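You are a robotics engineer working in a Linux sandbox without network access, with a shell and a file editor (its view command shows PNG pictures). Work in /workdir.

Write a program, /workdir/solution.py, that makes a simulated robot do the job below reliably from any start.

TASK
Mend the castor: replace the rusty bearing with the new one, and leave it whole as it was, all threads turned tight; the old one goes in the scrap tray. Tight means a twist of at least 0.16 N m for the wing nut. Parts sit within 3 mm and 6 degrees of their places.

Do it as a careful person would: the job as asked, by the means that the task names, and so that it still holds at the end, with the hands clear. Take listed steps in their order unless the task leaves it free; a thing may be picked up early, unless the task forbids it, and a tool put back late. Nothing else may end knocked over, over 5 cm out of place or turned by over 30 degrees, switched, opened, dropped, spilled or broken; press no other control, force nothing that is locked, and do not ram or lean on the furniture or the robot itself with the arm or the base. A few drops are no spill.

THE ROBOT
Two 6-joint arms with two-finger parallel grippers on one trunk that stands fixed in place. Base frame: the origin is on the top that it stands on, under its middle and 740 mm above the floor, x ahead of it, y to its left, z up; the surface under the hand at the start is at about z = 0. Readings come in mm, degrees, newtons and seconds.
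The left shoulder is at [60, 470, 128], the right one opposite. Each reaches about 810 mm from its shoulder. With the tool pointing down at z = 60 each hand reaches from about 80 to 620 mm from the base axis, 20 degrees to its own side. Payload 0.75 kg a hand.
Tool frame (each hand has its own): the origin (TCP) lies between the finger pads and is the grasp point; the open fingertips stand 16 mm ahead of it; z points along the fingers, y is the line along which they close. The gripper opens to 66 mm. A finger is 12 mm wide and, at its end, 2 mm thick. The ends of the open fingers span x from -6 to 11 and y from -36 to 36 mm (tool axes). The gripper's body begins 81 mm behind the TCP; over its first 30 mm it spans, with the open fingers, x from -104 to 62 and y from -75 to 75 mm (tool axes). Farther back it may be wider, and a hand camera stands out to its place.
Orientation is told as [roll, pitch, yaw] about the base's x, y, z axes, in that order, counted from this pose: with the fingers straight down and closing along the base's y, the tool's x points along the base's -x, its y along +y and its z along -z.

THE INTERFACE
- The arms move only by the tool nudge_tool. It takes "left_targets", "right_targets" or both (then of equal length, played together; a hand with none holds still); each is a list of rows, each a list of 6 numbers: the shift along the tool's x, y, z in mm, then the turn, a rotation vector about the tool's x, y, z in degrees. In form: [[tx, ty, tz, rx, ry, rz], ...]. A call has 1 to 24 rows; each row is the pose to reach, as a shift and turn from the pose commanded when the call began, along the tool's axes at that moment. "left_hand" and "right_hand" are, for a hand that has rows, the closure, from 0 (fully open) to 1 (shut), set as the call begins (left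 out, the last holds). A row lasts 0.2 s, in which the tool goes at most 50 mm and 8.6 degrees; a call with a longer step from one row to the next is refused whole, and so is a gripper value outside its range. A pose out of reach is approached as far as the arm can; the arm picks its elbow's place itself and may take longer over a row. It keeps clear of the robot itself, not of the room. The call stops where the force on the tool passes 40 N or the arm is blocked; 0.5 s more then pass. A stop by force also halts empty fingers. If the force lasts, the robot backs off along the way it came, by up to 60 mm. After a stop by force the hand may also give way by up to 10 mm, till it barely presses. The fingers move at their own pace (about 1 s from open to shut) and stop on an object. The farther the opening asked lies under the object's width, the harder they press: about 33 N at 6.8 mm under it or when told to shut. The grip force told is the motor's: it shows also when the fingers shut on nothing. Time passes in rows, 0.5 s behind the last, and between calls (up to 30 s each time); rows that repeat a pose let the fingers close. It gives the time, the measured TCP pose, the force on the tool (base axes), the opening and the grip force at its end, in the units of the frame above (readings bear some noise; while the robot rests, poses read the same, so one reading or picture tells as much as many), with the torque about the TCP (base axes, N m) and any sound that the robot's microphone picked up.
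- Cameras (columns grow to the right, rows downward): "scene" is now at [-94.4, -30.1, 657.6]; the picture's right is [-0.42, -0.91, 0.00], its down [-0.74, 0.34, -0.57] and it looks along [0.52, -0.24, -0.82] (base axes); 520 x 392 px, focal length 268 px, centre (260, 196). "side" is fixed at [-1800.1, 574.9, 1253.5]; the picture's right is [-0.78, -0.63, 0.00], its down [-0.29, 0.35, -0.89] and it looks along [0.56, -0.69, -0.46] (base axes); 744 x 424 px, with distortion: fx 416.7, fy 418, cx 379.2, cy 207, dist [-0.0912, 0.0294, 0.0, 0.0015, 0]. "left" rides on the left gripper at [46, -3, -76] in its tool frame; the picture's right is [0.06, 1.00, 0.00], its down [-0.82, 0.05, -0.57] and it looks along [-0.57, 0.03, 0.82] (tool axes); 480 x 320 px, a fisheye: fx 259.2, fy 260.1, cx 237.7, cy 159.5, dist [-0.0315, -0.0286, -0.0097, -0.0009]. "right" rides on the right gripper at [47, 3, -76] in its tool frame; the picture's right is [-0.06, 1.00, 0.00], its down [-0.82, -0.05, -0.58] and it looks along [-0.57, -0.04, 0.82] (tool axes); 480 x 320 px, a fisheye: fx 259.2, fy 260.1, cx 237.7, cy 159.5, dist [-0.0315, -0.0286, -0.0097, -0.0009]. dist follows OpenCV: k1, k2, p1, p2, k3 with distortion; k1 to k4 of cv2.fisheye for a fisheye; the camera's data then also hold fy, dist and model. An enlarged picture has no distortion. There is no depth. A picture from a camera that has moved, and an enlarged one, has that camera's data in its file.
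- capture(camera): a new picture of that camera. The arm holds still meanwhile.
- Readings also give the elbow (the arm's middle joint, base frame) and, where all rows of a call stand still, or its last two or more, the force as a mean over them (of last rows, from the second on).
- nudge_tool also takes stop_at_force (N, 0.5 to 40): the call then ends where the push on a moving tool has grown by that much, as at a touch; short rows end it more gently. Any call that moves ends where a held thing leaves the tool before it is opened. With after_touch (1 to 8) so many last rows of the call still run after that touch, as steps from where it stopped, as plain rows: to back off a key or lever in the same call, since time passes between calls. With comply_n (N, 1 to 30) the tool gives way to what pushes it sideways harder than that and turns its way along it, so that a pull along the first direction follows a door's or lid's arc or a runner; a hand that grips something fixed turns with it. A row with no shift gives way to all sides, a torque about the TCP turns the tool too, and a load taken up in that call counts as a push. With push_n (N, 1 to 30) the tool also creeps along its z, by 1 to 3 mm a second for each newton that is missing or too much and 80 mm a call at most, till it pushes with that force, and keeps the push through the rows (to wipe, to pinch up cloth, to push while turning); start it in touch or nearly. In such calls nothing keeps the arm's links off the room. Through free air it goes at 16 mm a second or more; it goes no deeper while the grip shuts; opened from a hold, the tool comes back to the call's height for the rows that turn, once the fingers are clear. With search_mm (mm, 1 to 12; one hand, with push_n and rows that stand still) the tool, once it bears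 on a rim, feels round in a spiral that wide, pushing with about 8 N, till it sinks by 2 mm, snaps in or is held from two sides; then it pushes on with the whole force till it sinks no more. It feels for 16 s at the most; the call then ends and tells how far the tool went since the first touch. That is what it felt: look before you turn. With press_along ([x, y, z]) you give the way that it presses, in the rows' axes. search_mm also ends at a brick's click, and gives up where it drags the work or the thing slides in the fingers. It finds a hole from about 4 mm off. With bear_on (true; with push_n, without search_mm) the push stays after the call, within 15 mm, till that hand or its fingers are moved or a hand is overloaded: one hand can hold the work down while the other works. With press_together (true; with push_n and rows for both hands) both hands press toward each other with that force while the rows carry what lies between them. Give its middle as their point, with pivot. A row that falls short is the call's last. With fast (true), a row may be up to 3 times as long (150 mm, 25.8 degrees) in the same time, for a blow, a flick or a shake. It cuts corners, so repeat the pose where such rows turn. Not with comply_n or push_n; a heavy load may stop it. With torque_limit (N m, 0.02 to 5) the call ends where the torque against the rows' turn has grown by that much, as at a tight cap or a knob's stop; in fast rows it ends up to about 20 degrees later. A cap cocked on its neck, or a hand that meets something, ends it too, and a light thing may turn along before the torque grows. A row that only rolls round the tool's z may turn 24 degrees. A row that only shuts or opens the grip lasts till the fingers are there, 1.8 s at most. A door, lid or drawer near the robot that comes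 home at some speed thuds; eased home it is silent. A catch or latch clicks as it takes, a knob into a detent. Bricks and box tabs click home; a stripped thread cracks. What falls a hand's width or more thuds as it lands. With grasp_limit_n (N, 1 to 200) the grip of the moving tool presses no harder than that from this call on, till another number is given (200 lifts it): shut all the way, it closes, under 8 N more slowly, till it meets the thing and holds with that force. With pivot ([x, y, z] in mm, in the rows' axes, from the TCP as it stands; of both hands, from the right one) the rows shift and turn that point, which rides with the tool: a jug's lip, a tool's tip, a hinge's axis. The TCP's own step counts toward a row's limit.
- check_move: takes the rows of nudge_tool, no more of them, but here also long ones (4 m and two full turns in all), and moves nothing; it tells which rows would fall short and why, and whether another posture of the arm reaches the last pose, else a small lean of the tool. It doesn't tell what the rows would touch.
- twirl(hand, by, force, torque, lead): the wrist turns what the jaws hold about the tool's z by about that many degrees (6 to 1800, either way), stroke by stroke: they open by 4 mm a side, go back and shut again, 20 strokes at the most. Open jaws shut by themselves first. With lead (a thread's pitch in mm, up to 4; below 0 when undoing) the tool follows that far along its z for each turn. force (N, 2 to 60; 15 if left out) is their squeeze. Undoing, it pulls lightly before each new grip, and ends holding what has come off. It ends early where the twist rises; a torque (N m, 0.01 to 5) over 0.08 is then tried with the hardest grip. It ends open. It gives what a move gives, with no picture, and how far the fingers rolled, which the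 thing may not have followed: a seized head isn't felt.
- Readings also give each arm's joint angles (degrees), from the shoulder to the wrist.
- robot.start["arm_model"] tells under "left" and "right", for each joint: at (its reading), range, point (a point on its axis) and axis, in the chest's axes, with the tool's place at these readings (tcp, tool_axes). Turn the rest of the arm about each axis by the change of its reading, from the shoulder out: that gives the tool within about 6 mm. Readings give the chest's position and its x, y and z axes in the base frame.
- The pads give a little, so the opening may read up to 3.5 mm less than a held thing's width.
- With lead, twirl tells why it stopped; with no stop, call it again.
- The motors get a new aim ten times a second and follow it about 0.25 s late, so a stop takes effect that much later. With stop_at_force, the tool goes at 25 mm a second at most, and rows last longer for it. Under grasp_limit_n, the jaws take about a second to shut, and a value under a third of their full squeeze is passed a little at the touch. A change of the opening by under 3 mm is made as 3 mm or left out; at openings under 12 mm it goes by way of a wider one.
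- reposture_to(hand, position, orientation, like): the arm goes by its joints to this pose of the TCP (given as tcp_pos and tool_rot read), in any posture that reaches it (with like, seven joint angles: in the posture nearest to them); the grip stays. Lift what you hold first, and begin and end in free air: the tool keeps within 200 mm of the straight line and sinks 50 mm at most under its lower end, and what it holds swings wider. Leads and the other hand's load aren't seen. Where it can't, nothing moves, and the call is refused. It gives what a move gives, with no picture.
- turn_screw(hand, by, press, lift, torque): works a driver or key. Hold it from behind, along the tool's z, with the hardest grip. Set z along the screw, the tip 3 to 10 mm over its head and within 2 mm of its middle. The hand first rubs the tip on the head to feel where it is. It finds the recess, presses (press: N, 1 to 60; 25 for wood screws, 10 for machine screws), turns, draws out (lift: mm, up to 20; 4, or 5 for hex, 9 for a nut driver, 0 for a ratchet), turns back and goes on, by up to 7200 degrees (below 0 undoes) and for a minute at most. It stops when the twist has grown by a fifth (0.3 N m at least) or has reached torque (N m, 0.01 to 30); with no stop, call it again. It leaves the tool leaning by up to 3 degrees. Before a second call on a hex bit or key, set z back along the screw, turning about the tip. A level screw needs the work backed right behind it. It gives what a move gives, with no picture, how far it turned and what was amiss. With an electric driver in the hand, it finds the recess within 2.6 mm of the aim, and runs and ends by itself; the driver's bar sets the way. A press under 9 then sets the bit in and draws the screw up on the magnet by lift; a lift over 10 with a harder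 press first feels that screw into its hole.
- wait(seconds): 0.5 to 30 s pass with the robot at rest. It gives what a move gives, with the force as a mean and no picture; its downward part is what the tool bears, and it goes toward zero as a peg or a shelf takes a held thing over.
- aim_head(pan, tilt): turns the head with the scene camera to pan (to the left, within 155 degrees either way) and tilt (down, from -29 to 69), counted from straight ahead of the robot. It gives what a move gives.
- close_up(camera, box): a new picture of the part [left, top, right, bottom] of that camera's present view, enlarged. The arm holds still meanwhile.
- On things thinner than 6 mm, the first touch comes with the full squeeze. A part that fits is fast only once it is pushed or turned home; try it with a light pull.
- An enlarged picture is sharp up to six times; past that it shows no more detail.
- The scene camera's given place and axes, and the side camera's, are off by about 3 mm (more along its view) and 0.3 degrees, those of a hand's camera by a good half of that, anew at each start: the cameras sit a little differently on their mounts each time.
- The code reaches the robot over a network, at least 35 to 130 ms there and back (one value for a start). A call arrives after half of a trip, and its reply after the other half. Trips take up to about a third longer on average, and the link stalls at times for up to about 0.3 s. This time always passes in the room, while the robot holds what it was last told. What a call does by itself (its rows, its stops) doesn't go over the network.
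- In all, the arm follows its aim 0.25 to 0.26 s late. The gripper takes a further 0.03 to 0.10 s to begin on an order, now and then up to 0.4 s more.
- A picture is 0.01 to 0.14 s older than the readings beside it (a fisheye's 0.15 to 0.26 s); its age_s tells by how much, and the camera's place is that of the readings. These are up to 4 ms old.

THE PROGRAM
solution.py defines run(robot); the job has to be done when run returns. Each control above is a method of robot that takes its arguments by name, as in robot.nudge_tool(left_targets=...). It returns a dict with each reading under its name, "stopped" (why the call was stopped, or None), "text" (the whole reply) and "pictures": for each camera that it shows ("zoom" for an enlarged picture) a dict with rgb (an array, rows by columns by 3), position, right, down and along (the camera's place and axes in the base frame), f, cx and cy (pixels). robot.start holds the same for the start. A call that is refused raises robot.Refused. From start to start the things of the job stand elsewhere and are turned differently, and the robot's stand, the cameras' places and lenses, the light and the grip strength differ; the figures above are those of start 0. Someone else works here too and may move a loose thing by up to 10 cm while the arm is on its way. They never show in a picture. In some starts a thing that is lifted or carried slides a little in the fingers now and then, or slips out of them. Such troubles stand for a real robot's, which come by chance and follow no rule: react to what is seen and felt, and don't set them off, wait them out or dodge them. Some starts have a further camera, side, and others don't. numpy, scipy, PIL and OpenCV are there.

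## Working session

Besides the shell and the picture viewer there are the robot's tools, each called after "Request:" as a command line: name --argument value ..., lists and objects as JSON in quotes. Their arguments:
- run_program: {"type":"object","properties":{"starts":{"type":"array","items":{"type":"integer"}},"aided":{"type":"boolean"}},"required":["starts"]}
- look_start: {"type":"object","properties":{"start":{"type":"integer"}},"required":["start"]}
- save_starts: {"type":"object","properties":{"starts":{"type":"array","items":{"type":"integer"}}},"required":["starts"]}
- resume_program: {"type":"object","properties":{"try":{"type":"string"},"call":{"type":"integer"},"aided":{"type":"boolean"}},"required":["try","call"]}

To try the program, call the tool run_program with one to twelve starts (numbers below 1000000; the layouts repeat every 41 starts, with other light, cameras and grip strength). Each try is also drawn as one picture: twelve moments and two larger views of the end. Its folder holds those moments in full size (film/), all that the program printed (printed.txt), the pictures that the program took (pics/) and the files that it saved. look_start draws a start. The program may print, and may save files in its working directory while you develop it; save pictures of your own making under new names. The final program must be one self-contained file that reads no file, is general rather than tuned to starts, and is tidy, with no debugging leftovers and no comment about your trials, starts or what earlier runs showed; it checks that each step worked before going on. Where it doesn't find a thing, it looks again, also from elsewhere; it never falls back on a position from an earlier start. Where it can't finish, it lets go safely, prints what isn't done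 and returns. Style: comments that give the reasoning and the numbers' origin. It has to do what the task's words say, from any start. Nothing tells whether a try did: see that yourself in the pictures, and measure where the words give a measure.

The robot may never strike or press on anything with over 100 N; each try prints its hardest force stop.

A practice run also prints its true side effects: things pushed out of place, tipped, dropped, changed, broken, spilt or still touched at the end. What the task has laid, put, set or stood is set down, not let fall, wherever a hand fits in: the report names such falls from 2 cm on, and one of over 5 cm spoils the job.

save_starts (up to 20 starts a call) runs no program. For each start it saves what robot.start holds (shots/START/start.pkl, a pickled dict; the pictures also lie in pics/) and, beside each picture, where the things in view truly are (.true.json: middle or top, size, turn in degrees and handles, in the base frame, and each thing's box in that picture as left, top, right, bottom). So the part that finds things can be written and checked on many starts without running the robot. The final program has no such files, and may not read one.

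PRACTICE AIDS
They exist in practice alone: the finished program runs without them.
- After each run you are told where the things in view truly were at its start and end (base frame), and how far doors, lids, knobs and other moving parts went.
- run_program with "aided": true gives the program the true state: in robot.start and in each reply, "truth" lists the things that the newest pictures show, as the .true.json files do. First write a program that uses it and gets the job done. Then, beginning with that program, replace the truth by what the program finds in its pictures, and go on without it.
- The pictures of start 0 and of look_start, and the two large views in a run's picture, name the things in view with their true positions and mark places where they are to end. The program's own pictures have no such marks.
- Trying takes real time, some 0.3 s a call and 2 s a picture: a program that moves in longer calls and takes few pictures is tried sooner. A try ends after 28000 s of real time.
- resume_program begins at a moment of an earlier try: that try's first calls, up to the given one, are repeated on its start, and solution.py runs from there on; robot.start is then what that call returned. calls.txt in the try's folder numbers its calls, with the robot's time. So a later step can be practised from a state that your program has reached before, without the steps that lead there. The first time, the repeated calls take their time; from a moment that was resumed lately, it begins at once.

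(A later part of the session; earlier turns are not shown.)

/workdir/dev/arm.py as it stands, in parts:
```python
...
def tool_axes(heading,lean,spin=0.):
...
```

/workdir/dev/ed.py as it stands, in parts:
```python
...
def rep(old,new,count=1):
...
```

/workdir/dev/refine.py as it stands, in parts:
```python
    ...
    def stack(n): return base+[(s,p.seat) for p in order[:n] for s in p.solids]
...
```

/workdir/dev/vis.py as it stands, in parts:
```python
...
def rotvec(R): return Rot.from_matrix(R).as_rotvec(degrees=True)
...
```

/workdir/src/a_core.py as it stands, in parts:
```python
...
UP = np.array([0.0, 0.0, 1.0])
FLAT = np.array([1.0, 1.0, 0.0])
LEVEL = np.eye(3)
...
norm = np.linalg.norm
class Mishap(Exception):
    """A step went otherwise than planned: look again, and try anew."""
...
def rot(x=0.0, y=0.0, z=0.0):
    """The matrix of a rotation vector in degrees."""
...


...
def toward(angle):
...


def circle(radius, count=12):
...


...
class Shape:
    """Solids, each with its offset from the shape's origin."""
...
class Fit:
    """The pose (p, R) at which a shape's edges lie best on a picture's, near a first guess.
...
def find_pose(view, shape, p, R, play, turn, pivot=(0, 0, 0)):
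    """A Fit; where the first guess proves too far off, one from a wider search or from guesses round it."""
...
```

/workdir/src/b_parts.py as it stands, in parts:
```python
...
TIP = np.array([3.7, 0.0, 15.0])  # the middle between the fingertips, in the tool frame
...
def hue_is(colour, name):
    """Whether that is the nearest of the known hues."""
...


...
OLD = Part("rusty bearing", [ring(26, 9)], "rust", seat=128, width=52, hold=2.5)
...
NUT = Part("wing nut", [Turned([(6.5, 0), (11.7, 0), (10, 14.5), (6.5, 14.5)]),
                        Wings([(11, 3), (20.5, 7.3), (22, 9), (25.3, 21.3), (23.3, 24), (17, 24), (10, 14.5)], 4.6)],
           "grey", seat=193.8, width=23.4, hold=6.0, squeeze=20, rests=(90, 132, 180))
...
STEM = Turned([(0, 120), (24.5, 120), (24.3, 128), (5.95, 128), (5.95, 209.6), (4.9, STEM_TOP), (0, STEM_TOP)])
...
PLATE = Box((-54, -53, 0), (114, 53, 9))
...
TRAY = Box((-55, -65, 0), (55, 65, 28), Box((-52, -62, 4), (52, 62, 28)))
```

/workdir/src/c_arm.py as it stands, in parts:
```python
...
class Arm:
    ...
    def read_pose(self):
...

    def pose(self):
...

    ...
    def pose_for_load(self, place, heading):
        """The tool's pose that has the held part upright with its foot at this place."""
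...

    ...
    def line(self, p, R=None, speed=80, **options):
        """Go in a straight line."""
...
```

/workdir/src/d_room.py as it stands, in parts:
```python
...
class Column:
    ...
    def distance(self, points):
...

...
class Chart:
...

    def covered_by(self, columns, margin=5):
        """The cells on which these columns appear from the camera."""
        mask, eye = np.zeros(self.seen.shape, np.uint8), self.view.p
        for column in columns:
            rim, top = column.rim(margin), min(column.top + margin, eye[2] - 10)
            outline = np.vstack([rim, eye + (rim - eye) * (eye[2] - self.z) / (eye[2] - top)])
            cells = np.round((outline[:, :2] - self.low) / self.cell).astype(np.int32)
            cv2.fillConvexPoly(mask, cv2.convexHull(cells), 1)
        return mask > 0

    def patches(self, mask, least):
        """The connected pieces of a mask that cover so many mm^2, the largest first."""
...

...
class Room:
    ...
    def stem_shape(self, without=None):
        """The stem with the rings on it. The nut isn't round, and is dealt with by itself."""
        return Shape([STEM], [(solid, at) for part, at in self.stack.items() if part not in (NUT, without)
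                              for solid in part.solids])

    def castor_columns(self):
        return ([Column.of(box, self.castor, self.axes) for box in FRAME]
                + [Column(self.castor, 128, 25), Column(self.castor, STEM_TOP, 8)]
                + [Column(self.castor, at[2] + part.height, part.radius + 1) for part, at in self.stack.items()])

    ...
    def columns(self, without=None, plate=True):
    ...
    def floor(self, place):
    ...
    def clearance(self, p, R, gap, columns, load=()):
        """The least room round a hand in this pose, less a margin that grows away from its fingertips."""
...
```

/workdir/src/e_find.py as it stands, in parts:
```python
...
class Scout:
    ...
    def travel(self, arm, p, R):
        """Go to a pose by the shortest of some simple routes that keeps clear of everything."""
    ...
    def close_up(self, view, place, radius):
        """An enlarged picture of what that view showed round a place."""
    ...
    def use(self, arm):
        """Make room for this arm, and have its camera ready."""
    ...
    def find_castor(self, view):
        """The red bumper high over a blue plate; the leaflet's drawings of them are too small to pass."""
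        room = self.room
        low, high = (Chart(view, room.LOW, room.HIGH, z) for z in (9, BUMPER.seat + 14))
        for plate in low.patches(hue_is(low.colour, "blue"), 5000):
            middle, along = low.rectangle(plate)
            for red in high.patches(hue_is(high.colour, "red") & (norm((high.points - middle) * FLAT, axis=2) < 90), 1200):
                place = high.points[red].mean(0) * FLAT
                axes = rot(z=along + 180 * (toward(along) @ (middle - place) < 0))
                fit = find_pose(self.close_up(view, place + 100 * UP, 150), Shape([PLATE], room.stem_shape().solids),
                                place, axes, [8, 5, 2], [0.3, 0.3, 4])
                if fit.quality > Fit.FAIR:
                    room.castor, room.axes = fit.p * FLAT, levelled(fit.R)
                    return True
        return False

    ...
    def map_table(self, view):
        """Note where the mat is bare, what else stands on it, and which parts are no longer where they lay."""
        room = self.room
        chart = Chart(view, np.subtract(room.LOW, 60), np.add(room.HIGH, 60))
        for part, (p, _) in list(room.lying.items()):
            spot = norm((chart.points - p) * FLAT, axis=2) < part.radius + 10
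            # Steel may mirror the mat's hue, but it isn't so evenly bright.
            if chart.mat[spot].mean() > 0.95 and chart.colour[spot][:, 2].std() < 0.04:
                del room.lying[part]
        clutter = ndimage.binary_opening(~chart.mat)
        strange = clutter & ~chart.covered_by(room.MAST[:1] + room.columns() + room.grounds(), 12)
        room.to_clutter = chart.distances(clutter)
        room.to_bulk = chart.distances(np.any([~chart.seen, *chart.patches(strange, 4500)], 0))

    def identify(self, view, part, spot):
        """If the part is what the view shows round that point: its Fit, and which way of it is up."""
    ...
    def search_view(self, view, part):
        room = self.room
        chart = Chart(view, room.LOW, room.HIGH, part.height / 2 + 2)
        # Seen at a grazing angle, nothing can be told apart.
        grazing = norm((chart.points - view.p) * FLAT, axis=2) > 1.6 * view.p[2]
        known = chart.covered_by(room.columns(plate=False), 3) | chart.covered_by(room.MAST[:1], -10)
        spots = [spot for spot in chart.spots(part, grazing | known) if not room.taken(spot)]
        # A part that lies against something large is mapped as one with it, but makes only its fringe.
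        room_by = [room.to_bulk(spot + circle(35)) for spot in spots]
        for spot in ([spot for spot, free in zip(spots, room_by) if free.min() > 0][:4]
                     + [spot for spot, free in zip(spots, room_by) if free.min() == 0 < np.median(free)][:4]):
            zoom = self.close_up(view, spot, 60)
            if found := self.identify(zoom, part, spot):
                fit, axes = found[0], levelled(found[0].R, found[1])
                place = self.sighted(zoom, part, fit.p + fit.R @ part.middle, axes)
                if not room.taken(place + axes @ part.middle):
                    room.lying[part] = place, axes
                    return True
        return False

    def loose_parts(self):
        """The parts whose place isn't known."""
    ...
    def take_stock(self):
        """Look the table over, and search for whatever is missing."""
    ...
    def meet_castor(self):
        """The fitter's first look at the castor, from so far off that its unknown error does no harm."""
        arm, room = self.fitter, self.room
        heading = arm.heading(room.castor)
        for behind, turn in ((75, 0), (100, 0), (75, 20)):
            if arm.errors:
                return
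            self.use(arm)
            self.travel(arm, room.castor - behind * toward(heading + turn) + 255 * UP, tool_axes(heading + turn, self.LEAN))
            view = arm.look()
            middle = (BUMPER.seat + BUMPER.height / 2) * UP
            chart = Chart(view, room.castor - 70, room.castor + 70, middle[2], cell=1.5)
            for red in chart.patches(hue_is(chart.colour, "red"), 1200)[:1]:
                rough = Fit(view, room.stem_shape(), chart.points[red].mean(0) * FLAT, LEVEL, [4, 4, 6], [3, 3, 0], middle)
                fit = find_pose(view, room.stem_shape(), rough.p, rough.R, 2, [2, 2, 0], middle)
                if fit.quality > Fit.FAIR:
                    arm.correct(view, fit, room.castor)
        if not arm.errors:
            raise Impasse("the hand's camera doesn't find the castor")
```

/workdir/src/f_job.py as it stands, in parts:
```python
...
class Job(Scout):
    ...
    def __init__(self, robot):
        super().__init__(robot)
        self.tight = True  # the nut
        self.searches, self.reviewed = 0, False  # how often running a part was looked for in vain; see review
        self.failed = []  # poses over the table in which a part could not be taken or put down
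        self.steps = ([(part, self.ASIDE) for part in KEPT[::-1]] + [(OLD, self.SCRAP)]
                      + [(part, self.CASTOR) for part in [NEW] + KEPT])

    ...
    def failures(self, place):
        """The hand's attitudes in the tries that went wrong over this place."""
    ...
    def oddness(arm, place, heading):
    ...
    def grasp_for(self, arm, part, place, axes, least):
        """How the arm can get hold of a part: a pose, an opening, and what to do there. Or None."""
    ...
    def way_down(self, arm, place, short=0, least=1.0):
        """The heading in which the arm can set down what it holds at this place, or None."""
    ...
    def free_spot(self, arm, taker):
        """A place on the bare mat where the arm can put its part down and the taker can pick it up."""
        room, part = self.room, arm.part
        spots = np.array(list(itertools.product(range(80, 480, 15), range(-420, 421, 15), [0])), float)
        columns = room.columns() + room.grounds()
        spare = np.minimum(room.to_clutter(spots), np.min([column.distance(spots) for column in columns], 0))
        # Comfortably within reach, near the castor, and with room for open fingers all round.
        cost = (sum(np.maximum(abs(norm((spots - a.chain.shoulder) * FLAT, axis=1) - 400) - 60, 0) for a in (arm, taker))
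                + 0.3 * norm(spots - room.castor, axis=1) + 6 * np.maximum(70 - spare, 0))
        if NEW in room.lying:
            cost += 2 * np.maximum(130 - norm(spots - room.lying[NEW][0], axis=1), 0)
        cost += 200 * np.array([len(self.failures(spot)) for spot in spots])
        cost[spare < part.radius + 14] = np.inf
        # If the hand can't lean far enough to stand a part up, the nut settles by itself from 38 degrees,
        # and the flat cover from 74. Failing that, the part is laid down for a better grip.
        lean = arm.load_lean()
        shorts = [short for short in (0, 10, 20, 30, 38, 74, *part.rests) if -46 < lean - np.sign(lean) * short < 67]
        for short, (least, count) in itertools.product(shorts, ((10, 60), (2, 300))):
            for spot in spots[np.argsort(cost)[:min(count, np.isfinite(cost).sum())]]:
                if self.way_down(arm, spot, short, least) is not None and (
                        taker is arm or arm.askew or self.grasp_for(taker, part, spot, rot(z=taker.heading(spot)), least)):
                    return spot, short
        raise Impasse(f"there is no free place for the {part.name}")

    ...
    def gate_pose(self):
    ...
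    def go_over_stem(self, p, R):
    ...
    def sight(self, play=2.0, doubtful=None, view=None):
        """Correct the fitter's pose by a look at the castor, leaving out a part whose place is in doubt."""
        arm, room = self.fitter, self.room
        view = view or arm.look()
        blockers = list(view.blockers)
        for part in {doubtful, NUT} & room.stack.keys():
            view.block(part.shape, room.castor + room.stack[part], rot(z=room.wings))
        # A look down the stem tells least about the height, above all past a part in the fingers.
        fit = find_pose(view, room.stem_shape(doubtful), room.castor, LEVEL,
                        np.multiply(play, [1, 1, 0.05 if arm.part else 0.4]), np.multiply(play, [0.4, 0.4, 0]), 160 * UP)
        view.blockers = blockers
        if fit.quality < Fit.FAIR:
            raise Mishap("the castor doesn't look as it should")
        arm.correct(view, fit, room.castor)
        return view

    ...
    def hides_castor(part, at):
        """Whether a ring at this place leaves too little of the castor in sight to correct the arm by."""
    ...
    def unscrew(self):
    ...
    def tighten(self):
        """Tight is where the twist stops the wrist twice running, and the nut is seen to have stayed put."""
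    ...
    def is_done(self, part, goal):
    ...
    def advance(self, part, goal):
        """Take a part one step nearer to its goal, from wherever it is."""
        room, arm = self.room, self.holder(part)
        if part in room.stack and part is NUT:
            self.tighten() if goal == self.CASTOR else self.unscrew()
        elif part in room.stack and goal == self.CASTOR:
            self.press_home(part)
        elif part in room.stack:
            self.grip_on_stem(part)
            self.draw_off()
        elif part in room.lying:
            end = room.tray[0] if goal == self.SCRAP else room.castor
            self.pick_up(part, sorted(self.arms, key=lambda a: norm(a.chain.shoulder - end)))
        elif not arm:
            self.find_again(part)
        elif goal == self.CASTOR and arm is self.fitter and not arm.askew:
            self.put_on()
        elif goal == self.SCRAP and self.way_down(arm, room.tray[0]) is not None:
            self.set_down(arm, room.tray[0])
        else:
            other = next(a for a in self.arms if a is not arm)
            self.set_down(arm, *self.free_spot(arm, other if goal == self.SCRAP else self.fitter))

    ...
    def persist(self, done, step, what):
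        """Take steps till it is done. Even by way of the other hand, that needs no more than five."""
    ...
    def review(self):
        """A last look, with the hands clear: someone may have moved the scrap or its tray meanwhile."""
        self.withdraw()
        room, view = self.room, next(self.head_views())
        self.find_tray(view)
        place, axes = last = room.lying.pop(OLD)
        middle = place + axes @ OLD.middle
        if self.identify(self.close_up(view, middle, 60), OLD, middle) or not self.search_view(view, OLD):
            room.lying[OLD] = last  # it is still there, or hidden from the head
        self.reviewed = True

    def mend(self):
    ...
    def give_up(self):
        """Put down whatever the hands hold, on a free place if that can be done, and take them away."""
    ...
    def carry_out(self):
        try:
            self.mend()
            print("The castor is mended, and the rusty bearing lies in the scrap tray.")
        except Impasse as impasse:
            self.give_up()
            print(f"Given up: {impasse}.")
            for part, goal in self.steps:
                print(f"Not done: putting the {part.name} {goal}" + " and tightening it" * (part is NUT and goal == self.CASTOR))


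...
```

```bash
cd /workdir; for r in 231 234 239 241; do echo "== $r"; grep -E "MISHAP" runs/081_start$r/notes.txt | cut -c1-200; tail -3 runs/081_start$r/printed.txt | cut -c1-200; done; ls runs/081_start231; cat dev/hooks.py | head -120; cat dev/full.py
```

```text
== 231
[471] !! MISHAP the steel sleeve has left the fingers line<lift<pick_up<advance
[494] !! MISHAP the steel sleeve isn't where it lay spot_lying<pick_up<advance<persist
[519] !! MISHAP the steel sleeve has left the fingers line<lift<pick_up<advance
Putting the steel sleeve on the castor: the steel sleeve has left the fingers
The castor is mended, and the rusty bearing lies in the scrap tray.
left [] calls 833 pics 182 real 1439 cpu 94
== 234
[246] !! MISHAP the top race has left the fingers line<draw_off<advance<persist
[334] !! MISHAP the new bearing has moved spot_lying<pick_up<advance<persist
[475] !! MISHAP the steel sleeve has left the fingers swing<travel<go_over_stem<put_on
Putting the steel sleeve on the castor: the steel sleeve has left the fingers
The castor is mended, and the rusty bearing lies in the scrap tray.
left [] calls 770 pics 147 real 1279 cpu 59
== 239
[444] !! MISHAP the steel sleeve has left the fingers line<lift<pick_up<advance
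Putting the steel sleeve on the castor: the steel sleeve has left the fingers
The castor is mended, and the rusty bearing lies in the scrap tray.
left [] calls 680 pics 124 real 1086 cpu 57
== 241
[544] !! MISHAP the wing nut has left the fingers line<lift<pick_up<advance
Putting the wing nut on the castor: the wing nut has left the fingers
The castor is mended, and the rusty bearing lies in the scrap tray.
left [] calls 700 pics 126 real 1116 cpu 56
calls.txt
ck.pkl
film
film.png
log.pkl
notes.txt
pics
printed.txt
solution.py

import pickle,time,traceback,sys,glob,os
np.set_printoptions(precision=1,suppress=True,linewidth=170)
LOG=[]; TRUTH={}; NCALL=[0]; NOTES=[]
def note(*a): NOTES.append('[%d] '%NCALL[0]+' '.join(('%.2f'%x if isinstance(x,float) else str(x)) for x in a))
def callers(k=2,n=3):
    f=sys._getframe(k); o=[]
    while f and len(o)<n:
        if f.f_code.co_name[0] not in '<_' and f.f_code.co_name not in('look','picture','close_up','nudge','drive','play','find_pose','fit_on_stem'): o.append(f.f_code.co_name)
        f=f.f_back
    return '<'.join(o)
_call=Link.__call__
def _c(s,control,**k):
    o=_call(s,control,**k); NCALL[0]+=1
    for t in o.get('truth',[]): TRUTH[t['name']]=t
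    if o.get('stopped'): note('STOP',o['stopped'])
    for l in o.get('text','').split('\n'):
        if 'sound' in l.lower() or 'hear' in l.lower(): note('SOUND',l[:150])
    return o
Link.__call__=_c
_nudge=Arm.nudge
def _n(s,rows,gap=None,**k):
    try: return _nudge(s,rows,gap,**k)
    finally: note('   ',s.side[0],callers(2,2),len(rows),'tip',s.tip(),'F',s.reading('contact_force').round(0),'Tz',float(s.reading('ft_torque')[2]),'gap',s.gap(),'j7 %.0f'%s.reading('joint angles')[6],k.get('push_n',''))
Arm.nudge=_n
_pic=Link.picture
def _p(s,camera,box=None):
    v=_pic(s,camera,box)
    v.rec=dict(n=NCALL[0],camera=camera,rgb=cv2.imencode('.jpg',v.rgb,[1,96])[1],f=v.f,c=v.c,dist=v.dist,p0=v.p.copy(),R0=v.R.copy(),fits=[],tag=callers(2,2),hue=v.mat_hue,truth={k:dict(t) for k,t in TRUTH.items()},st={a:b for a,b in s.state.items() if a not in('arm_model','text','pictures','truth')})
    v.rec['i']=len(LOG); LOG.append(v.rec); return v
Link.picture=_p
_fit=Fit.__init__
FIRST=range(find_pose.__code__.co_firstlineno,find_pose.__code__.co_firstlineno+3)
def _f(s,view,shape,p,R,play,turn,pivot=(0,0,0)):
    _fit(s,view,shape,p,R,play,turn,pivot)
    part=[q for q in [OLD,NEW]+KEPT if q.shape is shape]; name=part[0].name if part else type(shape.solids[0][0] if hasattr(shape,'solids') else shape).__name__
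    t=TRUTH.get(name)
    if not(s.quality<.5 and (callers(2,1)=='identify' or sys._getframe(1).f_lineno not in FIRST)): note('  fit',view.rec['i'] if hasattr(view,'rec') else '',callers(2,2),name,'q',float(s.quality),'moved',s.moved,'p',s.p,'tilt %.1f'%tilt_of(s.R[:,2]),*(('yaw %.0f'%bearing_of(s.R[:,0]),) if name in('wing nut','Box') else ()),*(('TRUE',t['centre'],t['foot_top_z'][0],t['yaw'],t['tilt']) if t else ()))
    if hasattr(view,'rec'):
        view.rec.update(p=view.p.copy(),R=view.R.copy())
        view.rec['fits'].append(dict(name=name,p=s.p,R=s.R,p0=np.array(p,float),R0=R,vp=view.p.copy(),vR=view.R.copy(),quality=s.quality,moved=s.moved,pixels=getattr(s,'pixels',None),borne_out=getattr(s,'borne_out',None)))
Fit.__init__=_f
_cor=Arm.correct
def _k(s,view,fit,place,*a,**k): _cor(s,view,fit,place,*a,**k); note('  shift',s.side[0],s.shift,rotvec(s.skew))
Arm.correct=_k
_like=Scout.looks_like
def _l(view,part,fit):
    o=_like(view,part,fit); top=part.solids[0].outline[:,1].max(); P=fit.p+(circle(0.85*part.solids[0].outline[:,0].max(),36)+0.9*top*UP)@fit.R.T; P=P[view.shows(P)]
    if len(P): c=np.median(view.colour(P),0); note('  colour',view.camera,part.name,o,*map(float,c),'share',float(hue_is(view.colour(P),part.hue).mean()))
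    return o
Scout.looks_like=staticmethod(_l)
def tag(t): LOG[-1]['tag']=t
def save():
    pickle.dump(LOG,open('log.pkl','wb')); open('notes.txt','w').write('\n'.join(NOTES)+'\n')
import io
class Pk(pickle.Pickler):
    def persistent_id(s,o): return ('part',o.name) if isinstance(o,Part) else ('robot',) if o is ROBOT[0] else None
class Upk(pickle.Unpickler):
    def persistent_load(s,i): return ROBOT[0] if i[0]=='robot' else [p for p in [OLD,NEW]+KEPT if p.name==i[1]][0]
ROBOT=[None]; CK={}
def state_of(J):
    A=lambda a:{k:v for k,v in vars(a).items() if k not in('link','chain')}
    d=dict(arms=[A(a) for a in J.arms],room={k:v for k,v in vars(J.room).items() if not k.startswith('to_')},maps=MAPS[-2:],hues=J.link.mat_hues,state={k:v for k,v in J.link.state.items() if k not in('pictures',)},
           job={k:v for k,v in vars(J).items() if k not in('link','room','arms','fitter')},fitter=J.fitter and J.fitter.side,truth=TRUTH)
    b=io.BytesIO(); Pk(b).dump(d); return b.getvalue()
MAPS=[]
_dist=Chart.distances
def _d(s,mask): MAPS.append((s.low,s.cell,np.packbits(mask),mask.shape)); return _dist(s,mask)
Chart.distances=_d
def restore(robot,run,n):
    d=Upk(io.BytesIO(pickle.load(open(glob.glob('/workdir/runs/%s*/ck.pkl'%run)[0],'rb'))[n])).load()
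    import types
    st={**d['state'],**robot.start}; st['arm_model']=d['state']['arm_model']; J=Job(types.SimpleNamespace(start={**st,**{k:d['state'][k] for k in('chest position','chest axes')}})); J.link.robot=robot; J.link.mat_hues=d['hues']
    for a,x in zip(J.arms,d['arms']): vars(a).update(x)
    vars(J.room).update(d['room']); vars(J).update(d['job']); J.fitter=d['fitter'] and [a for a in J.arms if a.side==d['fitter']][0]; TRUTH.update(d['truth'])
    J.room.to_clutter,J.room.to_bulk=[Chart.distances(types.SimpleNamespace(low=l,cell=c),np.unpackbits(m)[:sh[0]*sh[1]].reshape(sh)>0) for l,c,m,sh in d['maps']]
    NCALL[0]=n; return J
_adv=Job.advance
def _a(J,part,goal):
    CK[NCALL[0]]=state_of(J); where='held' if J.holder(part) else 'stem' if part in J.room.stack else 'lying' if part in J.room.lying else 'lost'
    note('== STEP',part.name,where,'->',goal,'t %.0f'%J.link.state['clock'],'cpu %.0f'%time.process_time()); return _adv(J,part,goal)
Job.advance=_a
_mi=Mishap.__init__
def _m(s,*a): _mi(s,*a); note('!! MISHAP',*a,callers(2,4))
Mishap.__init__=_m
def run(robot):
    ROBOT[0]=robot; t0=time.time(); J=None
    for t in robot.start.get('truth',[]): TRUTH[t['name']]=t
    try:
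        J=restore(robot,*RESUME) if RESUME else Job(robot)
        main(J)
    except Exception: traceback.print_exc(file=sys.stdout,limit=-4)
    if J: print('left',[(p.name,g) for p,g in J.steps[:1]],'calls',NCALL[0],'pics',len(LOG),'real %.0f'%(time.time()-t0),'cpu %.0f'%time.process_time())
    save(); pickle.dump(CK,open('ck.pkl','wb'))
def main(J): J.carry_out()
```

```bash
cd /workdir; sed -n '/^\[46[2-9]\]/p;/^\[47[0-3]\]/p' runs/081_start231/notes.txt | cut -c1-220; echo; sed -n '/^\[51[2-9]\]/p' runs/081_start231/notes.txt | cut -c1-220; echo;  sed -n '/^\[43[7-9]\]/p;/^\[44[0-4]\]/p' runs/081_start239/notes.txt | cut -c1-220; echo; sed -n '/^\[53[7-9]\]/p;/^\[54[0-4]\]/p' runs/081_start241/notes.txt | cut -c1-220
```

```text
[462]     l line<reach 6 tip [144.1 133.4  40.4] F [-0. -1.  4.] Tz 0.04 gap 66.00 j7 6 
[463]   fit 84 pick_up<advance steel sleeve q 0.77 moved [-0.9  1.5  1.2  0.   0.  -0. ] p [142.9 135.3   1.2] tilt 0.1 TRUE [145.0, 132.0, 15.0] 0.00 -105.00 0
[463]   shift l [ 2.2 10.   1.1] [-1.4  2.1 -0. ]
[464]     l trim<reach 3 tip [144.1 132.4  38. ] F [-0. -1.  2.] Tz 0.10 gap 66.00 j7 6 
[465]     l trim<reach 3 tip [142.8 137.4  37. ] F [-2.  6. -1.] Tz 0.07 gap 66.00 j7 5 
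[466]     l trim<reach 3 tip [144.1 135.   39.2] F [-1.  9. -0.] Tz -0.11 gap 66.00 j7 5 
[467]     l line<reach 4 tip [144.1 128.3  15.3] F [ 2. -1.  4.] Tz -0.01 gap 66.00 j7 5 
[468]     l trim<reach 3 tip [143.2 135.1  11.6] F [ 1. -4.  1.] Tz -0.04 gap 66.00 j7 5 
[469]     l trim<reach 3 tip [143.1 138.7  10.9] F [ 2. -1. -2.] Tz -0.09 gap 66.00 j7 6 
[470]     l take<lift 1 tip [142.3 139.5  10.9] F [ 0. -2. -0.] Tz 0.06 gap 19.40 j7 6 
[471] STOP stopped in row 6 (left hand): the held thing left the tool; the commanded pose is now the measured one
[471] !! MISHAP the steel sleeve has left the fingers line<lift<pick_up<advance
[471]     l line<lift 6 tip [140.6 142.1  68.4] F [-2.  3. -1.] Tz 0.09 gap 0.00 j7 6 
[472]     l open<withdraw 1 tip [140.9 142.4  68.4] F [-0.  2. -0.] Tz 0.01 gap 66.00 j7 6 
[472] == STEP steel sleeve lost -> on the castor t 809 cpu 35
[473]     l swing<travel 18 tip [237.6 378.3 302.4] F [-0. -2. -5.] Tz 0.10 gap 66.00 j7 4 

[512]   fit 113 spot_lying<pick_up steel sleeve q 0.69 moved [-1.3 -2.9  2.8 -0.9 -0.2 -6.3] p [136.9 146.8  14. ] tilt 90.9 TRUE [137.0, 159.0, 10.0] -4.00 -164.00 90
[512]   colour left steel sleeve True 0.08 0.08 4.11 share 0.50
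[512]   shift l [ 4.4 13.7 -0.4] [-0.4  2.4  0. ]
[513]     l line<reach 6 tip [135.  163.4  29.8] F [ 1. -2.  5.] Tz -0.01 gap 66.00 j7 30 
[514]   fit 114 pick_up<advance steel sleeve q 0.81 moved [-1.   0.3 -0.6 -0.2 -0.  -0.3] p [138.6 150.4  10.5] tilt 90.2 TRUE [137.0, 159.0, 10.0] -4.00 -164.00 90
[514]   shift l [ 5.6 13.3  0.2] [-0.3  2.4  0. ]
[515]     l line<reach 2 tip [136.7 164.8  31.5] F [ 1. -8. -2.] Tz 0.10 gap 66.00 j7 12 
[516]     l trim<reach 3 tip [136.9 163.5  31.5] F [ 1. -4.  1.] Tz 0.05 gap 66.00 j7 12 
[517]     l line<reach 4 tip [136.1 164.    7.6] F [-1. -1.  3.] Tz 0.04 gap 66.00 j7 15 
[518]     l take<lift 1 tip [135.4 165.2   5.7] F [1. 1. 4.] Tz -0.01 gap 19.70 j7 16 
[519] STOP stopped in row 6 (left hand): the held thing left the tool; the commanded pose is now the measured one
[519] !! MISHAP the steel sleeve has left the fingers line<lift<pick_up<advance
[519]     l line<lift 6 tip [132.9 167.1  61.1] F [-1.  1.  2.] Tz 0.09 gap 0.00 j7 8 

[437]   fit 79 pick_up<advance steel sleeve q 0.64 moved [-0.3  2.   1.   0.1  0.2 -0. ] p [123.1  88.2   1. ] tilt 0.2 TRUE [132.0, 85.0, 15.0] 0.00 -114.00 0
[437]   fit 79 pick_up<advance steel sleeve q 0.65 moved [-0.3  2.3  1.4 -0.   0.4  0. ] p [123.   88.4   1.4] tilt 0.4 TRUE [132.0, 85.0, 15.0] 0.00 -114.00 0
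[437]   fit 79 pick_up<advance steel sleeve q 0.65 moved [-0.1  0.1  0.2 -0.   0.3  0. ] p [122.8  88.6   1.6] tilt 0.7 TRUE [132.0, 85.0, 15.0] 0.00 -114.00 0
[437]   fit 79 pick_up<advance steel sleeve q 0.63 moved [-0.5  2.5  1.7 -0.1  0.9 -0. ] p [122.7  88.7   1.7] tilt 0.9 TRUE [132.0, 85.0, 15.0] 0.00 -114.00 0
[437]   fit 79 pick_up<advance steel sleeve q 0.63 moved [-0.   0.   0.  -0.   0.1  0. ] p [122.7  88.7   1.8] tilt 1.0 TRUE [132.0, 85.0, 15.0] 0.00 -114.00 0
[437]   shift l [-6.5  5.7  2.2] [-0.9  0.9 -0. ]
[438]     l trim<reach 3 tip [124.1  87.4  37.2] F [ 0.  8. -0.] Tz -0.05 gap 65.90 j7 2 
[439]     l trim<reach 3 tip [123.6  87.2  37.4] F [-1.  5. -2.] Tz -0.04 gap 65.90 j7 2 
[440]     l trim<reach 3 tip [123.6  86.3  39. ] F [ 0.  5. -0.] Tz -0.05 gap 65.90 j7 2 
[441]     l line<reach 4 tip [122.   84.2  15.4] F [-1. -0.  5.] Tz 0.06 gap 65.90 j7 0 
[442]     l trim<reach 3 tip [123.6  86.4  13.4] F [-0. -1.  4.] Tz -0.03 gap 65.90 j7 0 
[443]     l take<lift 1 tip [123.6  86.7  13.1] F [-1.  2.  5.] Tz -0.18 gap 20.30 j7 0 
[444] STOP stopped in row 6 (left hand): the held thing left the tool; the commanded pose is now the measured one
[444] !! MISHAP the steel sleeve has left the fingers line<lift<pick_up<advance
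[444]     l line<lift 6 tip [122.2  89.3  70.5] F [-1.  4.  0.] Tz 0.03 gap 0.00 j7 0 

[537]     l trim<reach 4 tip [169.6  74.9  30.8] F [-2.  7. -2.] Tz -0.05 gap 66.00 j7 15 
[538]   fit 98 pick_up<advance wing nut q 0.73 moved [ 1.  -0.3  0.1 -0.2 -0.1  0.2] p [171.8  74.    0.1] tilt 0.2 yaw 119 TRUE [174.0, 74.0, 12.0] 0.00 119.00 0
[538]   shift l [-2.6  0.5  3. ] [ 0.5  1.4 -0. ]
[539]     l trim<reach 3 tip [170.9  74.8  34.1] F [-2.  9. -1.] Tz 0.02 gap 66.00 j7 15 
[540]     l line<reach 5 tip [171.3  71.8   5.7] F [ 0. -2.  4.] Tz 0.10 gap 66.00 j7 14 
[541]     l trim<reach 3 tip [170.4  75.4   4.5] F [-1.  3.  2.] Tz 0.15 gap 66.00 j7 14 
[542]     l trim<reach 3 tip [170.2  76.    4.3] F [-1.  4.  0.] Tz 0.15 gap 66.00 j7 14 
[543]     l take<lift 1 tip [169.9  76.3   4.7] F [-1.  9.  1.] Tz -0.09 gap 22.10 j7 14 
[544] STOP stopped in row 6 (left hand): the held thing left the tool; the commanded pose is now the measured one
[544] !! MISHAP the wing nut has left the fingers line<lift<pick_up<advance
[544]     l line<lift 6 tip [168.8  78.2  58.1] F [-1.  5. -1.] Tz -0.04 gap 0.00 j7 14 
```

```bash
cd /workdir; awk 'length>120 {print FILENAME":"FNR": "length": "$0}' src/*.py; cat dev/ed.py; python -m pyflakes --version; python -m pycodestyle --version
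```

```text
src/d_room.py:86: 123:     # The mast of the head: its foot, with the 10 mm that the robot keeps off it, its neck, and the pole, which leans back.
src/d_room.py:129: 124:         return np.min([self.to_bulk(places)] + [column.distance(places) for column in self.columns(without=part) + self.MAST
src/d_room.py:134: 121:         return any(norm((p + R @ part.middle - place) * FLAT) < 0.8 * part.radius for part, (p, R) in self.lying.items())
src/e_find.py:69: 122:         poses = [(p + rise * UP + behind * back, R) for rise, behind in ((70, 0), (10, 90), (70, 90), (210, 0), (150, 90))
src/e_find.py:110: 125:                     fit = find_pose(view, Shape([PLATE], room.stem_shape().solids), room.castor, room.axes, 6, [1.5, 1.5, 1],
src/e_find.py:137: 123:             for red in high.patches(hue_is(high.colour, "red") & (norm((high.points - middle) * FLAT, axis=2) < 90), 1200):
src/e_find.py:151: 125:             fit = find_pose(self.close_up(view, middle, 110), Shape([TRAY]), middle, rot(z=along - 90), [5, 5, 0], [0, 0, 5])
src/e_find.py:177: 124:         if len({room.floor(spot + aside) for aside in circle(part.radius + 5)}) > 1:  # it may lean on the plate or the tray
src/e_find.py:264: 124:             self.travel(arm, room.castor - behind * toward(heading + turn) + 255 * UP, tool_axes(heading + turn, self.LEAN))
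src/e_find.py:269: 123:                 rough = Fit(view, room.stem_shape(), chart.points[red].mean(0) * FLAT, LEVEL, [4, 4, 6], [3, 3, 0], middle)
src/f_job.py:24: 127:         poses = [(cost + 15 * sum(norm(rotvec(R.T @ tried)) < 25 for tried in self.failures(p)), p, R) for cost, p, R in poses]
src/f_job.py:33: 122:                     spare = min(spare, *(room.clearance(p + rise * UP, R, gap, columns) for rise in (20, 40, self.HOVER)),
src/f_job.py:39: 124:                     if (q is not None and high is not None and min(abs(q[4]), abs(high[4])) > 8 and abs(q - high).max() < 25
src/f_job.py:107: 138:         poses = [(self.oddness(arm, place, heading) + abs(lean - 10) / 10, top - tool_axes(heading, lean) @ TIP, tool_axes(heading, lean))
src/f_job.py:165: 126:                 worth[angle, length] = min(spare[-1], 60) + min(norm(middle + steps[-1] - room.castor), 170) / 2 - length / 10
src/f_job.py:170: 125:         arm.line(arm.pose()[0] + length * toward(angle), speed=30, push_n=3, press_along=(-UP @ arm.read_pose()[1]).tolist())
src/f_job.py:209: 122:             # Sideways, the gripper's rail clears the table up to this lean. From 39 degrees on the nut drops on its foot.
src/f_job.py:229: 121:         cost = (sum(np.maximum(abs(norm((spots - a.chain.shoulder) * FLAT, axis=1) - 400) - 60, 0) for a in (arm, taker))
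src/f_job.py:242: 123:                         taker is arm or arm.askew or self.grasp_for(taker, part, spot, rot(z=taker.heading(spot)), least)):
src/f_job.py:286: 121:             if not chart.patches(~chart.mat & (norm((chart.points - place) * FLAT, axis=2) < arm.part.radius + 10), 120):
src/f_job.py:314: 121:                         np.multiply(play, [1, 1, 0.05 if arm.part else 0.4]), np.multiply(play, [0.4, 0.4, 0]), 160 * UP)
src/f_job.py:334: 125:         fits = [Fit(view, part.shape, room.castor + at, rot(z=room.wings + spin), 3 if self.hides_castor(part, at) else play,
src/f_job.py:516: 121:         self.go_over_stem(*self.gate_pose() if part is NUT else arm.pose_for_load(room.castor + self.GATE * UP, heading))
src/f_job.py:765: 127:             self.persist(lambda: self.is_done(part, goal), lambda: self.advance(part, goal), f"Putting the {part.name} {goal}")
src/f_job.py:780: 123:         self.persist(lambda: self.room.tray and self.fitter.errors and not self.loose_parts(), self.begin, "Looking round")
src/f_job.py:811: 129:                 print(f"Not done: putting the {part.name} {goal}" + " and tightening it" * (part is NUT and goal == self.CASTOR))
import glob
def rep(old,new,count=1):
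    hits=[f for f in sorted(glob.glob('/workdir/src/*.py')) if old in open(f).read()]
    assert len(hits)==1,(hits,old[:80])
    s=open(hits[0]).read(); assert count==0 or s.count(old)==count,(s.count(old),old[:80])
    open(hits[0],'w').write(s.replace(old,new))
def redef(name,new,indent='    '):
    """replace a whole method/function by name"""
    import re
    pat=re.compile(r'^(?:%s@\w+\n)?%sdef %s\(.*?(?=^%s(?:def |@|# -----|class )|^\S|\Z)'%(indent,indent,name,indent),re.S|re.M)
    hits=[(f,m) for f in sorted(glob.glob('/workdir/src/*.py')) for m in pat.finditer(open(f).read())]
    assert len(hits)==1,(name,[h[0] for h in hits])
    f,m=hits[0]; s=open(f).read(); tail=m.group(0)[len(m.group(0).rstrip('\n')):]
    open(f,'w').write(s[:m.start()]+(new.strip('\n')+tail if new else '')+s[m.end():])
python3.13: No module named pyflakes
python3.13: No module named pycodestyle
```

View /workdir/runs/081_start239/film.png

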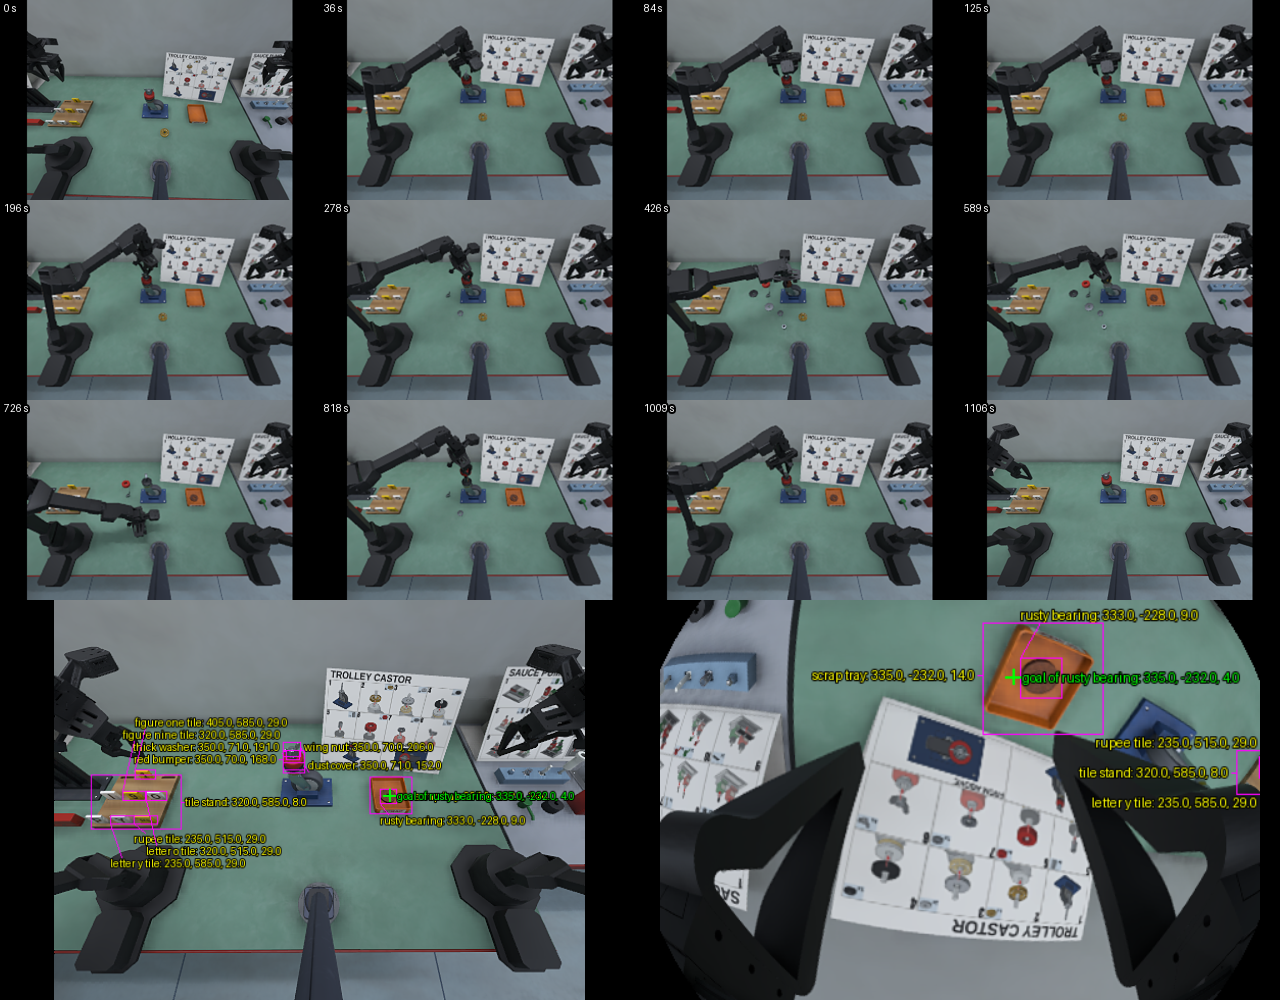

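```bash
cd /workdir/dev; cat > /tmp/e.py <<'EOF'
from ed import *
rep('''    # The mast of the head: its foot, with the 10 mm that the robot keeps off it, its neck, and the pole, which leans back.
''','''    # The head's mast: its foot with the 10 mm that the robot keeps off it, its neck, and the pole, which leans back.
''')
rep('''        return np.min([self.to_bulk(places)] + [column.distance(places) for column in self.columns(without=part) + self.MAST
                                                if column.top > floor + 1], 0)
''','''        higher = [column for column in self.columns(without=part) + self.MAST if column.top > floor + 1]
        return np.min([self.to_bulk(places)] + [column.distance(places) for column in higher], 0)
''')
rep('''        return any(norm((p + R @ part.middle - place) * FLAT) < 0.8 * part.radius for part, (p, R) in self.lying.items())
''','''        return any(norm((p + R @ part.middle - place) * FLAT) < 0.8 * part.radius
                   for part, (p, R) in self.lying.items())
''')
rep('''        poses = [(p + rise * UP + behind * back, R) for rise, behind in ((70, 0), (10, 90), (70, 90), (210, 0), (150, 90))
                 if p[2] + rise < 330]
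''','''        poses = [(p + rise * UP + behind * back, R)
                 for rise, behind in ((70, 0), (10, 90), (70, 90), (210, 0), (150, 90)) if p[2] + rise < 330]
''')
rep('''        return Shape([STEM], [(solid, at) for part, at in self.stack.items() if part not in (NUT, without)
                              for solid in part.solids])
''','''        return Shape([STEM], [(solid, at) for part, at in self.stack.items() if part not in (NUT, without)
                              for solid in part.solids])

    def castor_shape(self):
        """The stem and the plate, which tells how the castor is turned."""
        return Shape([PLATE], self.stem_shape().solids)
''')
rep('''                    fit = find_pose(view, Shape([PLATE], room.stem_shape().solids), room.castor, room.axes, 6, [1.5, 1.5, 1],
                                    80 * UP)
''','''                    fit = find_pose(view, room.castor_shape(), room.castor, room.axes, 6, [1.5, 1.5, 1], 80 * UP)
''')
rep('''            for red in high.patches(hue_is(high.colour, "red") & (norm((high.points - middle) * FLAT, axis=2) < 90), 1200):
''','''            for red in high.patches(hue_is(high.colour, "red") & high.within(90, middle), 1200):
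''')
rep('''                fit = find_pose(self.close_up(view, place + 100 * UP, 150), Shape([PLATE], room.stem_shape().solids),
                                place, axes, [8, 5, 2], [0.3, 0.3, 4])
''','''                zoom = self.close_up(view, place + 100 * UP, 150)
                fit = find_pose(zoom, room.castor_shape(), place, axes, [8, 5, 2], [0.3, 0.3, 4])
''')
rep('''    def covered_by(self, columns, margin=5):
''','''    def within(self, radius, place):
        return norm((self.points - place) * FLAT, axis=2) < radius

    def covered_by(self, columns, margin=5):
''')
rep('''            spot = norm((chart.points - p) * FLAT, axis=2) < part.radius + 10
''','''            spot = chart.within(part.radius + 10, p)
''')
rep('''        grazing = norm((chart.points - view.p) * FLAT, axis=2) > 1.6 * view.p[2]
''','''        grazing = ~chart.within(1.6 * view.p[2], view.p)
''')
rep('''            if not chart.patches(~chart.mat & (norm((chart.points - place) * FLAT, axis=2) < arm.part.radius + 10), 120):
''','''            if not chart.patches(~chart.mat & chart.within(arm.part.radius + 10, place), 120):
''')
rep('''            fit = find_pose(self.close_up(view, middle, 110), Shape([TRAY]), middle, rot(z=along - 90), [5, 5, 0], [0, 0, 5])
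''','''            zoom = self.close_up(view, middle, 110)
            fit = find_pose(zoom, Shape([TRAY]), middle, rot(z=along - 90), [5, 5, 0], [0, 0, 5])
''')
rep('''        if len({room.floor(spot + aside) for aside in circle(part.radius + 5)}) > 1:  # it may lean on the plate or the tray
''','''        # Beside the plate or the tray, it may lean on their edge.
        if len({room.floor(spot + aside) for aside in circle(part.radius + 5)}) > 1:
''')
rep('''        heading = arm.heading(room.castor)
        for behind, turn in ((75, 0), (100, 0), (75, 20)):
            if arm.errors:
                return
            self.use(arm)
            self.travel(arm, room.castor - behind * toward(heading + turn) + 255 * UP, tool_axes(heading + turn, self.LEAN))
''','''        for behind, turn in ((75, 0), (100, 0), (75, 20)):
            if arm.errors:
                return
            self.use(arm)
            heading = arm.heading(room.castor) + turn
            self.travel(arm, room.castor - behind * toward(heading) + 255 * UP, tool_axes(heading, self.LEAN))
''')
rep('''                rough = Fit(view, room.stem_shape(), chart.points[red].mean(0) * FLAT, LEVEL, [4, 4, 6], [3, 3, 0], middle)
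''','''                place = chart.points[red].mean(0) * FLAT
                rough = Fit(view, room.stem_shape(), place, LEVEL, [4, 4, 6], [3, 3, 0], middle)
''')
rep('''        poses = [(cost + 15 * sum(norm(rotvec(R.T @ tried)) < 25 for tried in self.failures(p)), p, R) for cost, p, R in poses]
''','''        poses = [(cost + 15 * sum(norm(rotvec(R.T @ tried)) < 25 for tried in self.failures(p)), p, R)
                 for cost, p, R in poses]
''')
rep('''                    spare = min(spare, *(room.clearance(p + rise * UP, R, gap, columns) for rise in (20, 40, self.HOVER)),
                                *(room.clearance(p, R, closing, columns) for closing in np.arange(width, gap, 6)))
''','''                    coming = [room.clearance(p + rise * UP, R, gap, columns) for rise in (20, 40, self.HOVER)]
                    closing = [room.clearance(p, R, less, columns) for less in np.arange(width, gap, 6)]
                    spare = min(spare, *coming, *closing)
''')
rep('''                    if (q is not None and high is not None and min(abs(q[4]), abs(high[4])) > 8 and abs(q - high).max() < 25
                            and room''','''                    if (q is not None and high is not None
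                            and min(abs(q[4]), abs(high[4])) > 8 and abs(q - high).max() < 25
                            and room''')
rep('''        poses = [(self.oddness(arm, place, heading) + abs(lean - 10) / 10, top - tool_axes(heading, lean) @ TIP, tool_axes(heading, lean))
                 for heading in arm.heading(place) + np.arange(-105, 106, 15) for lean in range(-30, 41, 10)]
''','''        poses = []
        for heading, lean in itertools.product(arm.heading(place) + np.arange(-105, 106, 15), range(-30, 41, 10)):
            R = tool_axes(heading, lean)
            poses.append((self.oddness(arm, place, heading) + abs(lean - 10) / 10, top - R @ TIP, R))
''')
rep('''                worth[angle, length] = min(spare[-1], 60) + min(norm(middle + steps[-1] - room.castor), 170) / 2 - length / 10
''','''                from_castor = norm(middle + steps[-1] - room.castor)
                worth[angle, length] = min(spare[-1], 60) + min(from_castor, 170) / 2 - length / 10
''')
rep('''        arm.line(arm.pose()[0] + length * toward(angle), speed=30, push_n=3, press_along=(-UP @ arm.read_pose()[1]).tolist())
''','''        down = (-UP @ arm.read_pose()[1]).tolist()
        arm.line(arm.pose()[0] + length * toward(angle), speed=30, push_n=3, press_along=down)
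''')
rep('''            # Sideways, the gripper's rail clears the table up to this lean. From 39 degrees on the nut drops on its foot.
''','''            # Sideways, the gripper's rail clears the table up to 48 degrees; from 39 on, the nut settles on its foot.
''')
rep('''        cost = (sum(np.maximum(abs(norm((spots - a.chain.shoulder) * FLAT, axis=1) - 400) - 60, 0) for a in (arm, taker))
                + 0.3 * norm(spots - room.castor, axis=1) + 6 * np.maximum(70 - spare, 0))
''','''        reaches = [norm((spots - a.chain.shoulder) * FLAT, axis=1) for a in (arm, taker)]
        cost = (sum(np.maximum(abs(reach - 400) - 60, 0) for reach in reaches)
                + 0.3 * norm(spots - room.castor, axis=1) + 6 * np.maximum(70 - spare, 0))
''')
rep('''                if self.way_down(arm, spot, short, least) is not None and (
                        taker is arm or arm.askew or self.grasp_for(taker, part, spot, rot(z=taker.heading(spot)), least)):
                    return spot, short
''','''                if self.way_down(arm, spot, short, least) is None:
                    continue
                if taker is arm or arm.askew or self.grasp_for(taker, part, spot, rot(z=taker.heading(spot)), least):
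                    return spot, short
''')
rep('''        fit = find_pose(view, room.stem_shape(doubtful), room.castor, LEVEL,
                        np.multiply(play, [1, 1, 0.05 if arm.part else 0.4]), np.multiply(play, [0.4, 0.4, 0]), 160 * UP)
''','''        play, turn = play * np.array([[1, 1, 0.05 if arm.part else 0.4], [0.4, 0.4, 0]])
        fit = find_pose(view, room.stem_shape(doubtful), room.castor, LEVEL, play, turn, 160 * UP)
''')
rep('''        fits = [Fit(view, part.shape, room.castor + at, rot(z=room.wings + spin), 3 if self.hides_castor(part, at) else play,
                    turn, part.middle) for at in places for spin in spins]
''','''        fits = [Fit(view, part.shape, room.castor + at, rot(z=room.wings + spin),
                    3 if self.hides_castor(part, at) else play, turn, part.middle) for at in places for spin in spins]
''')
rep('''        self.go_over_stem(*self.gate_pose() if part is NUT else arm.pose_for_load(room.castor + self.GATE * UP, heading))
''','''        p, R = self.gate_pose() if part is NUT else arm.pose_for_load(room.castor + self.GATE * UP, heading)
        self.go_over_stem(p, R)
''')
rep('''            self.persist(lambda: self.is_done(part, goal), lambda: self.advance(part, goal), f"Putting the {part.name} {goal}")
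''','''            self.persist(lambda: self.is_done(part, goal), lambda: self.advance(part, goal),
                         f"Putting the {part.name} {goal}")
''')
rep('''        self.persist(lambda: self.room.tray and self.fitter.errors and not self.loose_parts(), self.begin, "Looking round")
''','''        self.persist(lambda: self.room.tray and self.fitter.errors and not self.loose_parts(), self.begin,
                     "Looking round")
''')
rep('''        if part in room.stack and part is NUT:
            self.tighten() if goal == self.CASTOR else self.unscrew()
''','''        if goal == self.SCRAP and not room.tray:
            self.take_stock()
            if not room.tray:
                raise Mishap("the scrap tray can't be seen")
        elif part in room.stack and part is NUT and goal == self.CASTOR:
            self.tighten()
        elif part in room.stack and part is NUT:
            self.unscrew()
''')
rep('''        place, axes = last = room.lying.pop(OLD)
        middle = place + axes @ OLD.middle
        if self.identify(self.close_up(view, middle, 60), OLD, middle) or not self.search_view(view, OLD):
            room.lying[OLD] = last  # it is still there, or hidden from the head
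        self.reviewed = True
''','''        if OLD in room.lying:
            place, axes = last = room.lying.pop(OLD)
            middle = place + axes @ OLD.middle
            if self.identify(self.close_up(view, middle, 60), OLD, middle) or not self.search_view(view, OLD):
                room.lying[OLD] = last  # it is still there, or hidden from the head
        self.reviewed = True
''')
rep('''        except Impasse as impasse:
            self.give_up()
            print(f"Given up: {impasse}.")
            for part, goal in self.steps:
                print(f"Not done: putting the {part.name} {goal}" + " and tightening it" * (part is NUT and goal == self.CASTOR))
''','''        except Exception as reason:  # an Impasse, or anything unforeseen: the hands have to be made safe alike
            print(f"Giving up: {reason}.")
            for part, goal in self.steps:
                print(f"Not done: putting the {part.name} {goal}")
            if not self.tight:
                print("Not done: tightening the wing nut")
            self.give_up()
''')
rep('''        self.searches, self.reviewed = 0, False  # how often running a part was looked for in vain; see review
''','''        self.searches = 0  # how many times in a row a lost part has been looked for in vain
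        self.reviewed = False  # whether the finished work has been looked over
''')
rep('''        self.tight = True  # the nut
''','''        self.tight = True  # whether the wing nut is
''')
EOF
PYTHONPATH=$PYTHONPATH:. python /tmp/e.py; cd ..; awk 'length>120 {print FILENAME":"FNR": "length": "$0}' src/*.py; diff -r dev/src_bak7 src | grep -c '^[<>]'; grep -n "self.sight(" src/f_job.py
```

```text
132
355:                self.sight(play, part, view)
376:            self.sight(1.0, view=view)
401:            self.sight()
484:            self.sight(1.5, view=self.check_grip())
515:                    self.sight(view=view)
528:        self.sight(3.0, view=self.check_grip())
```

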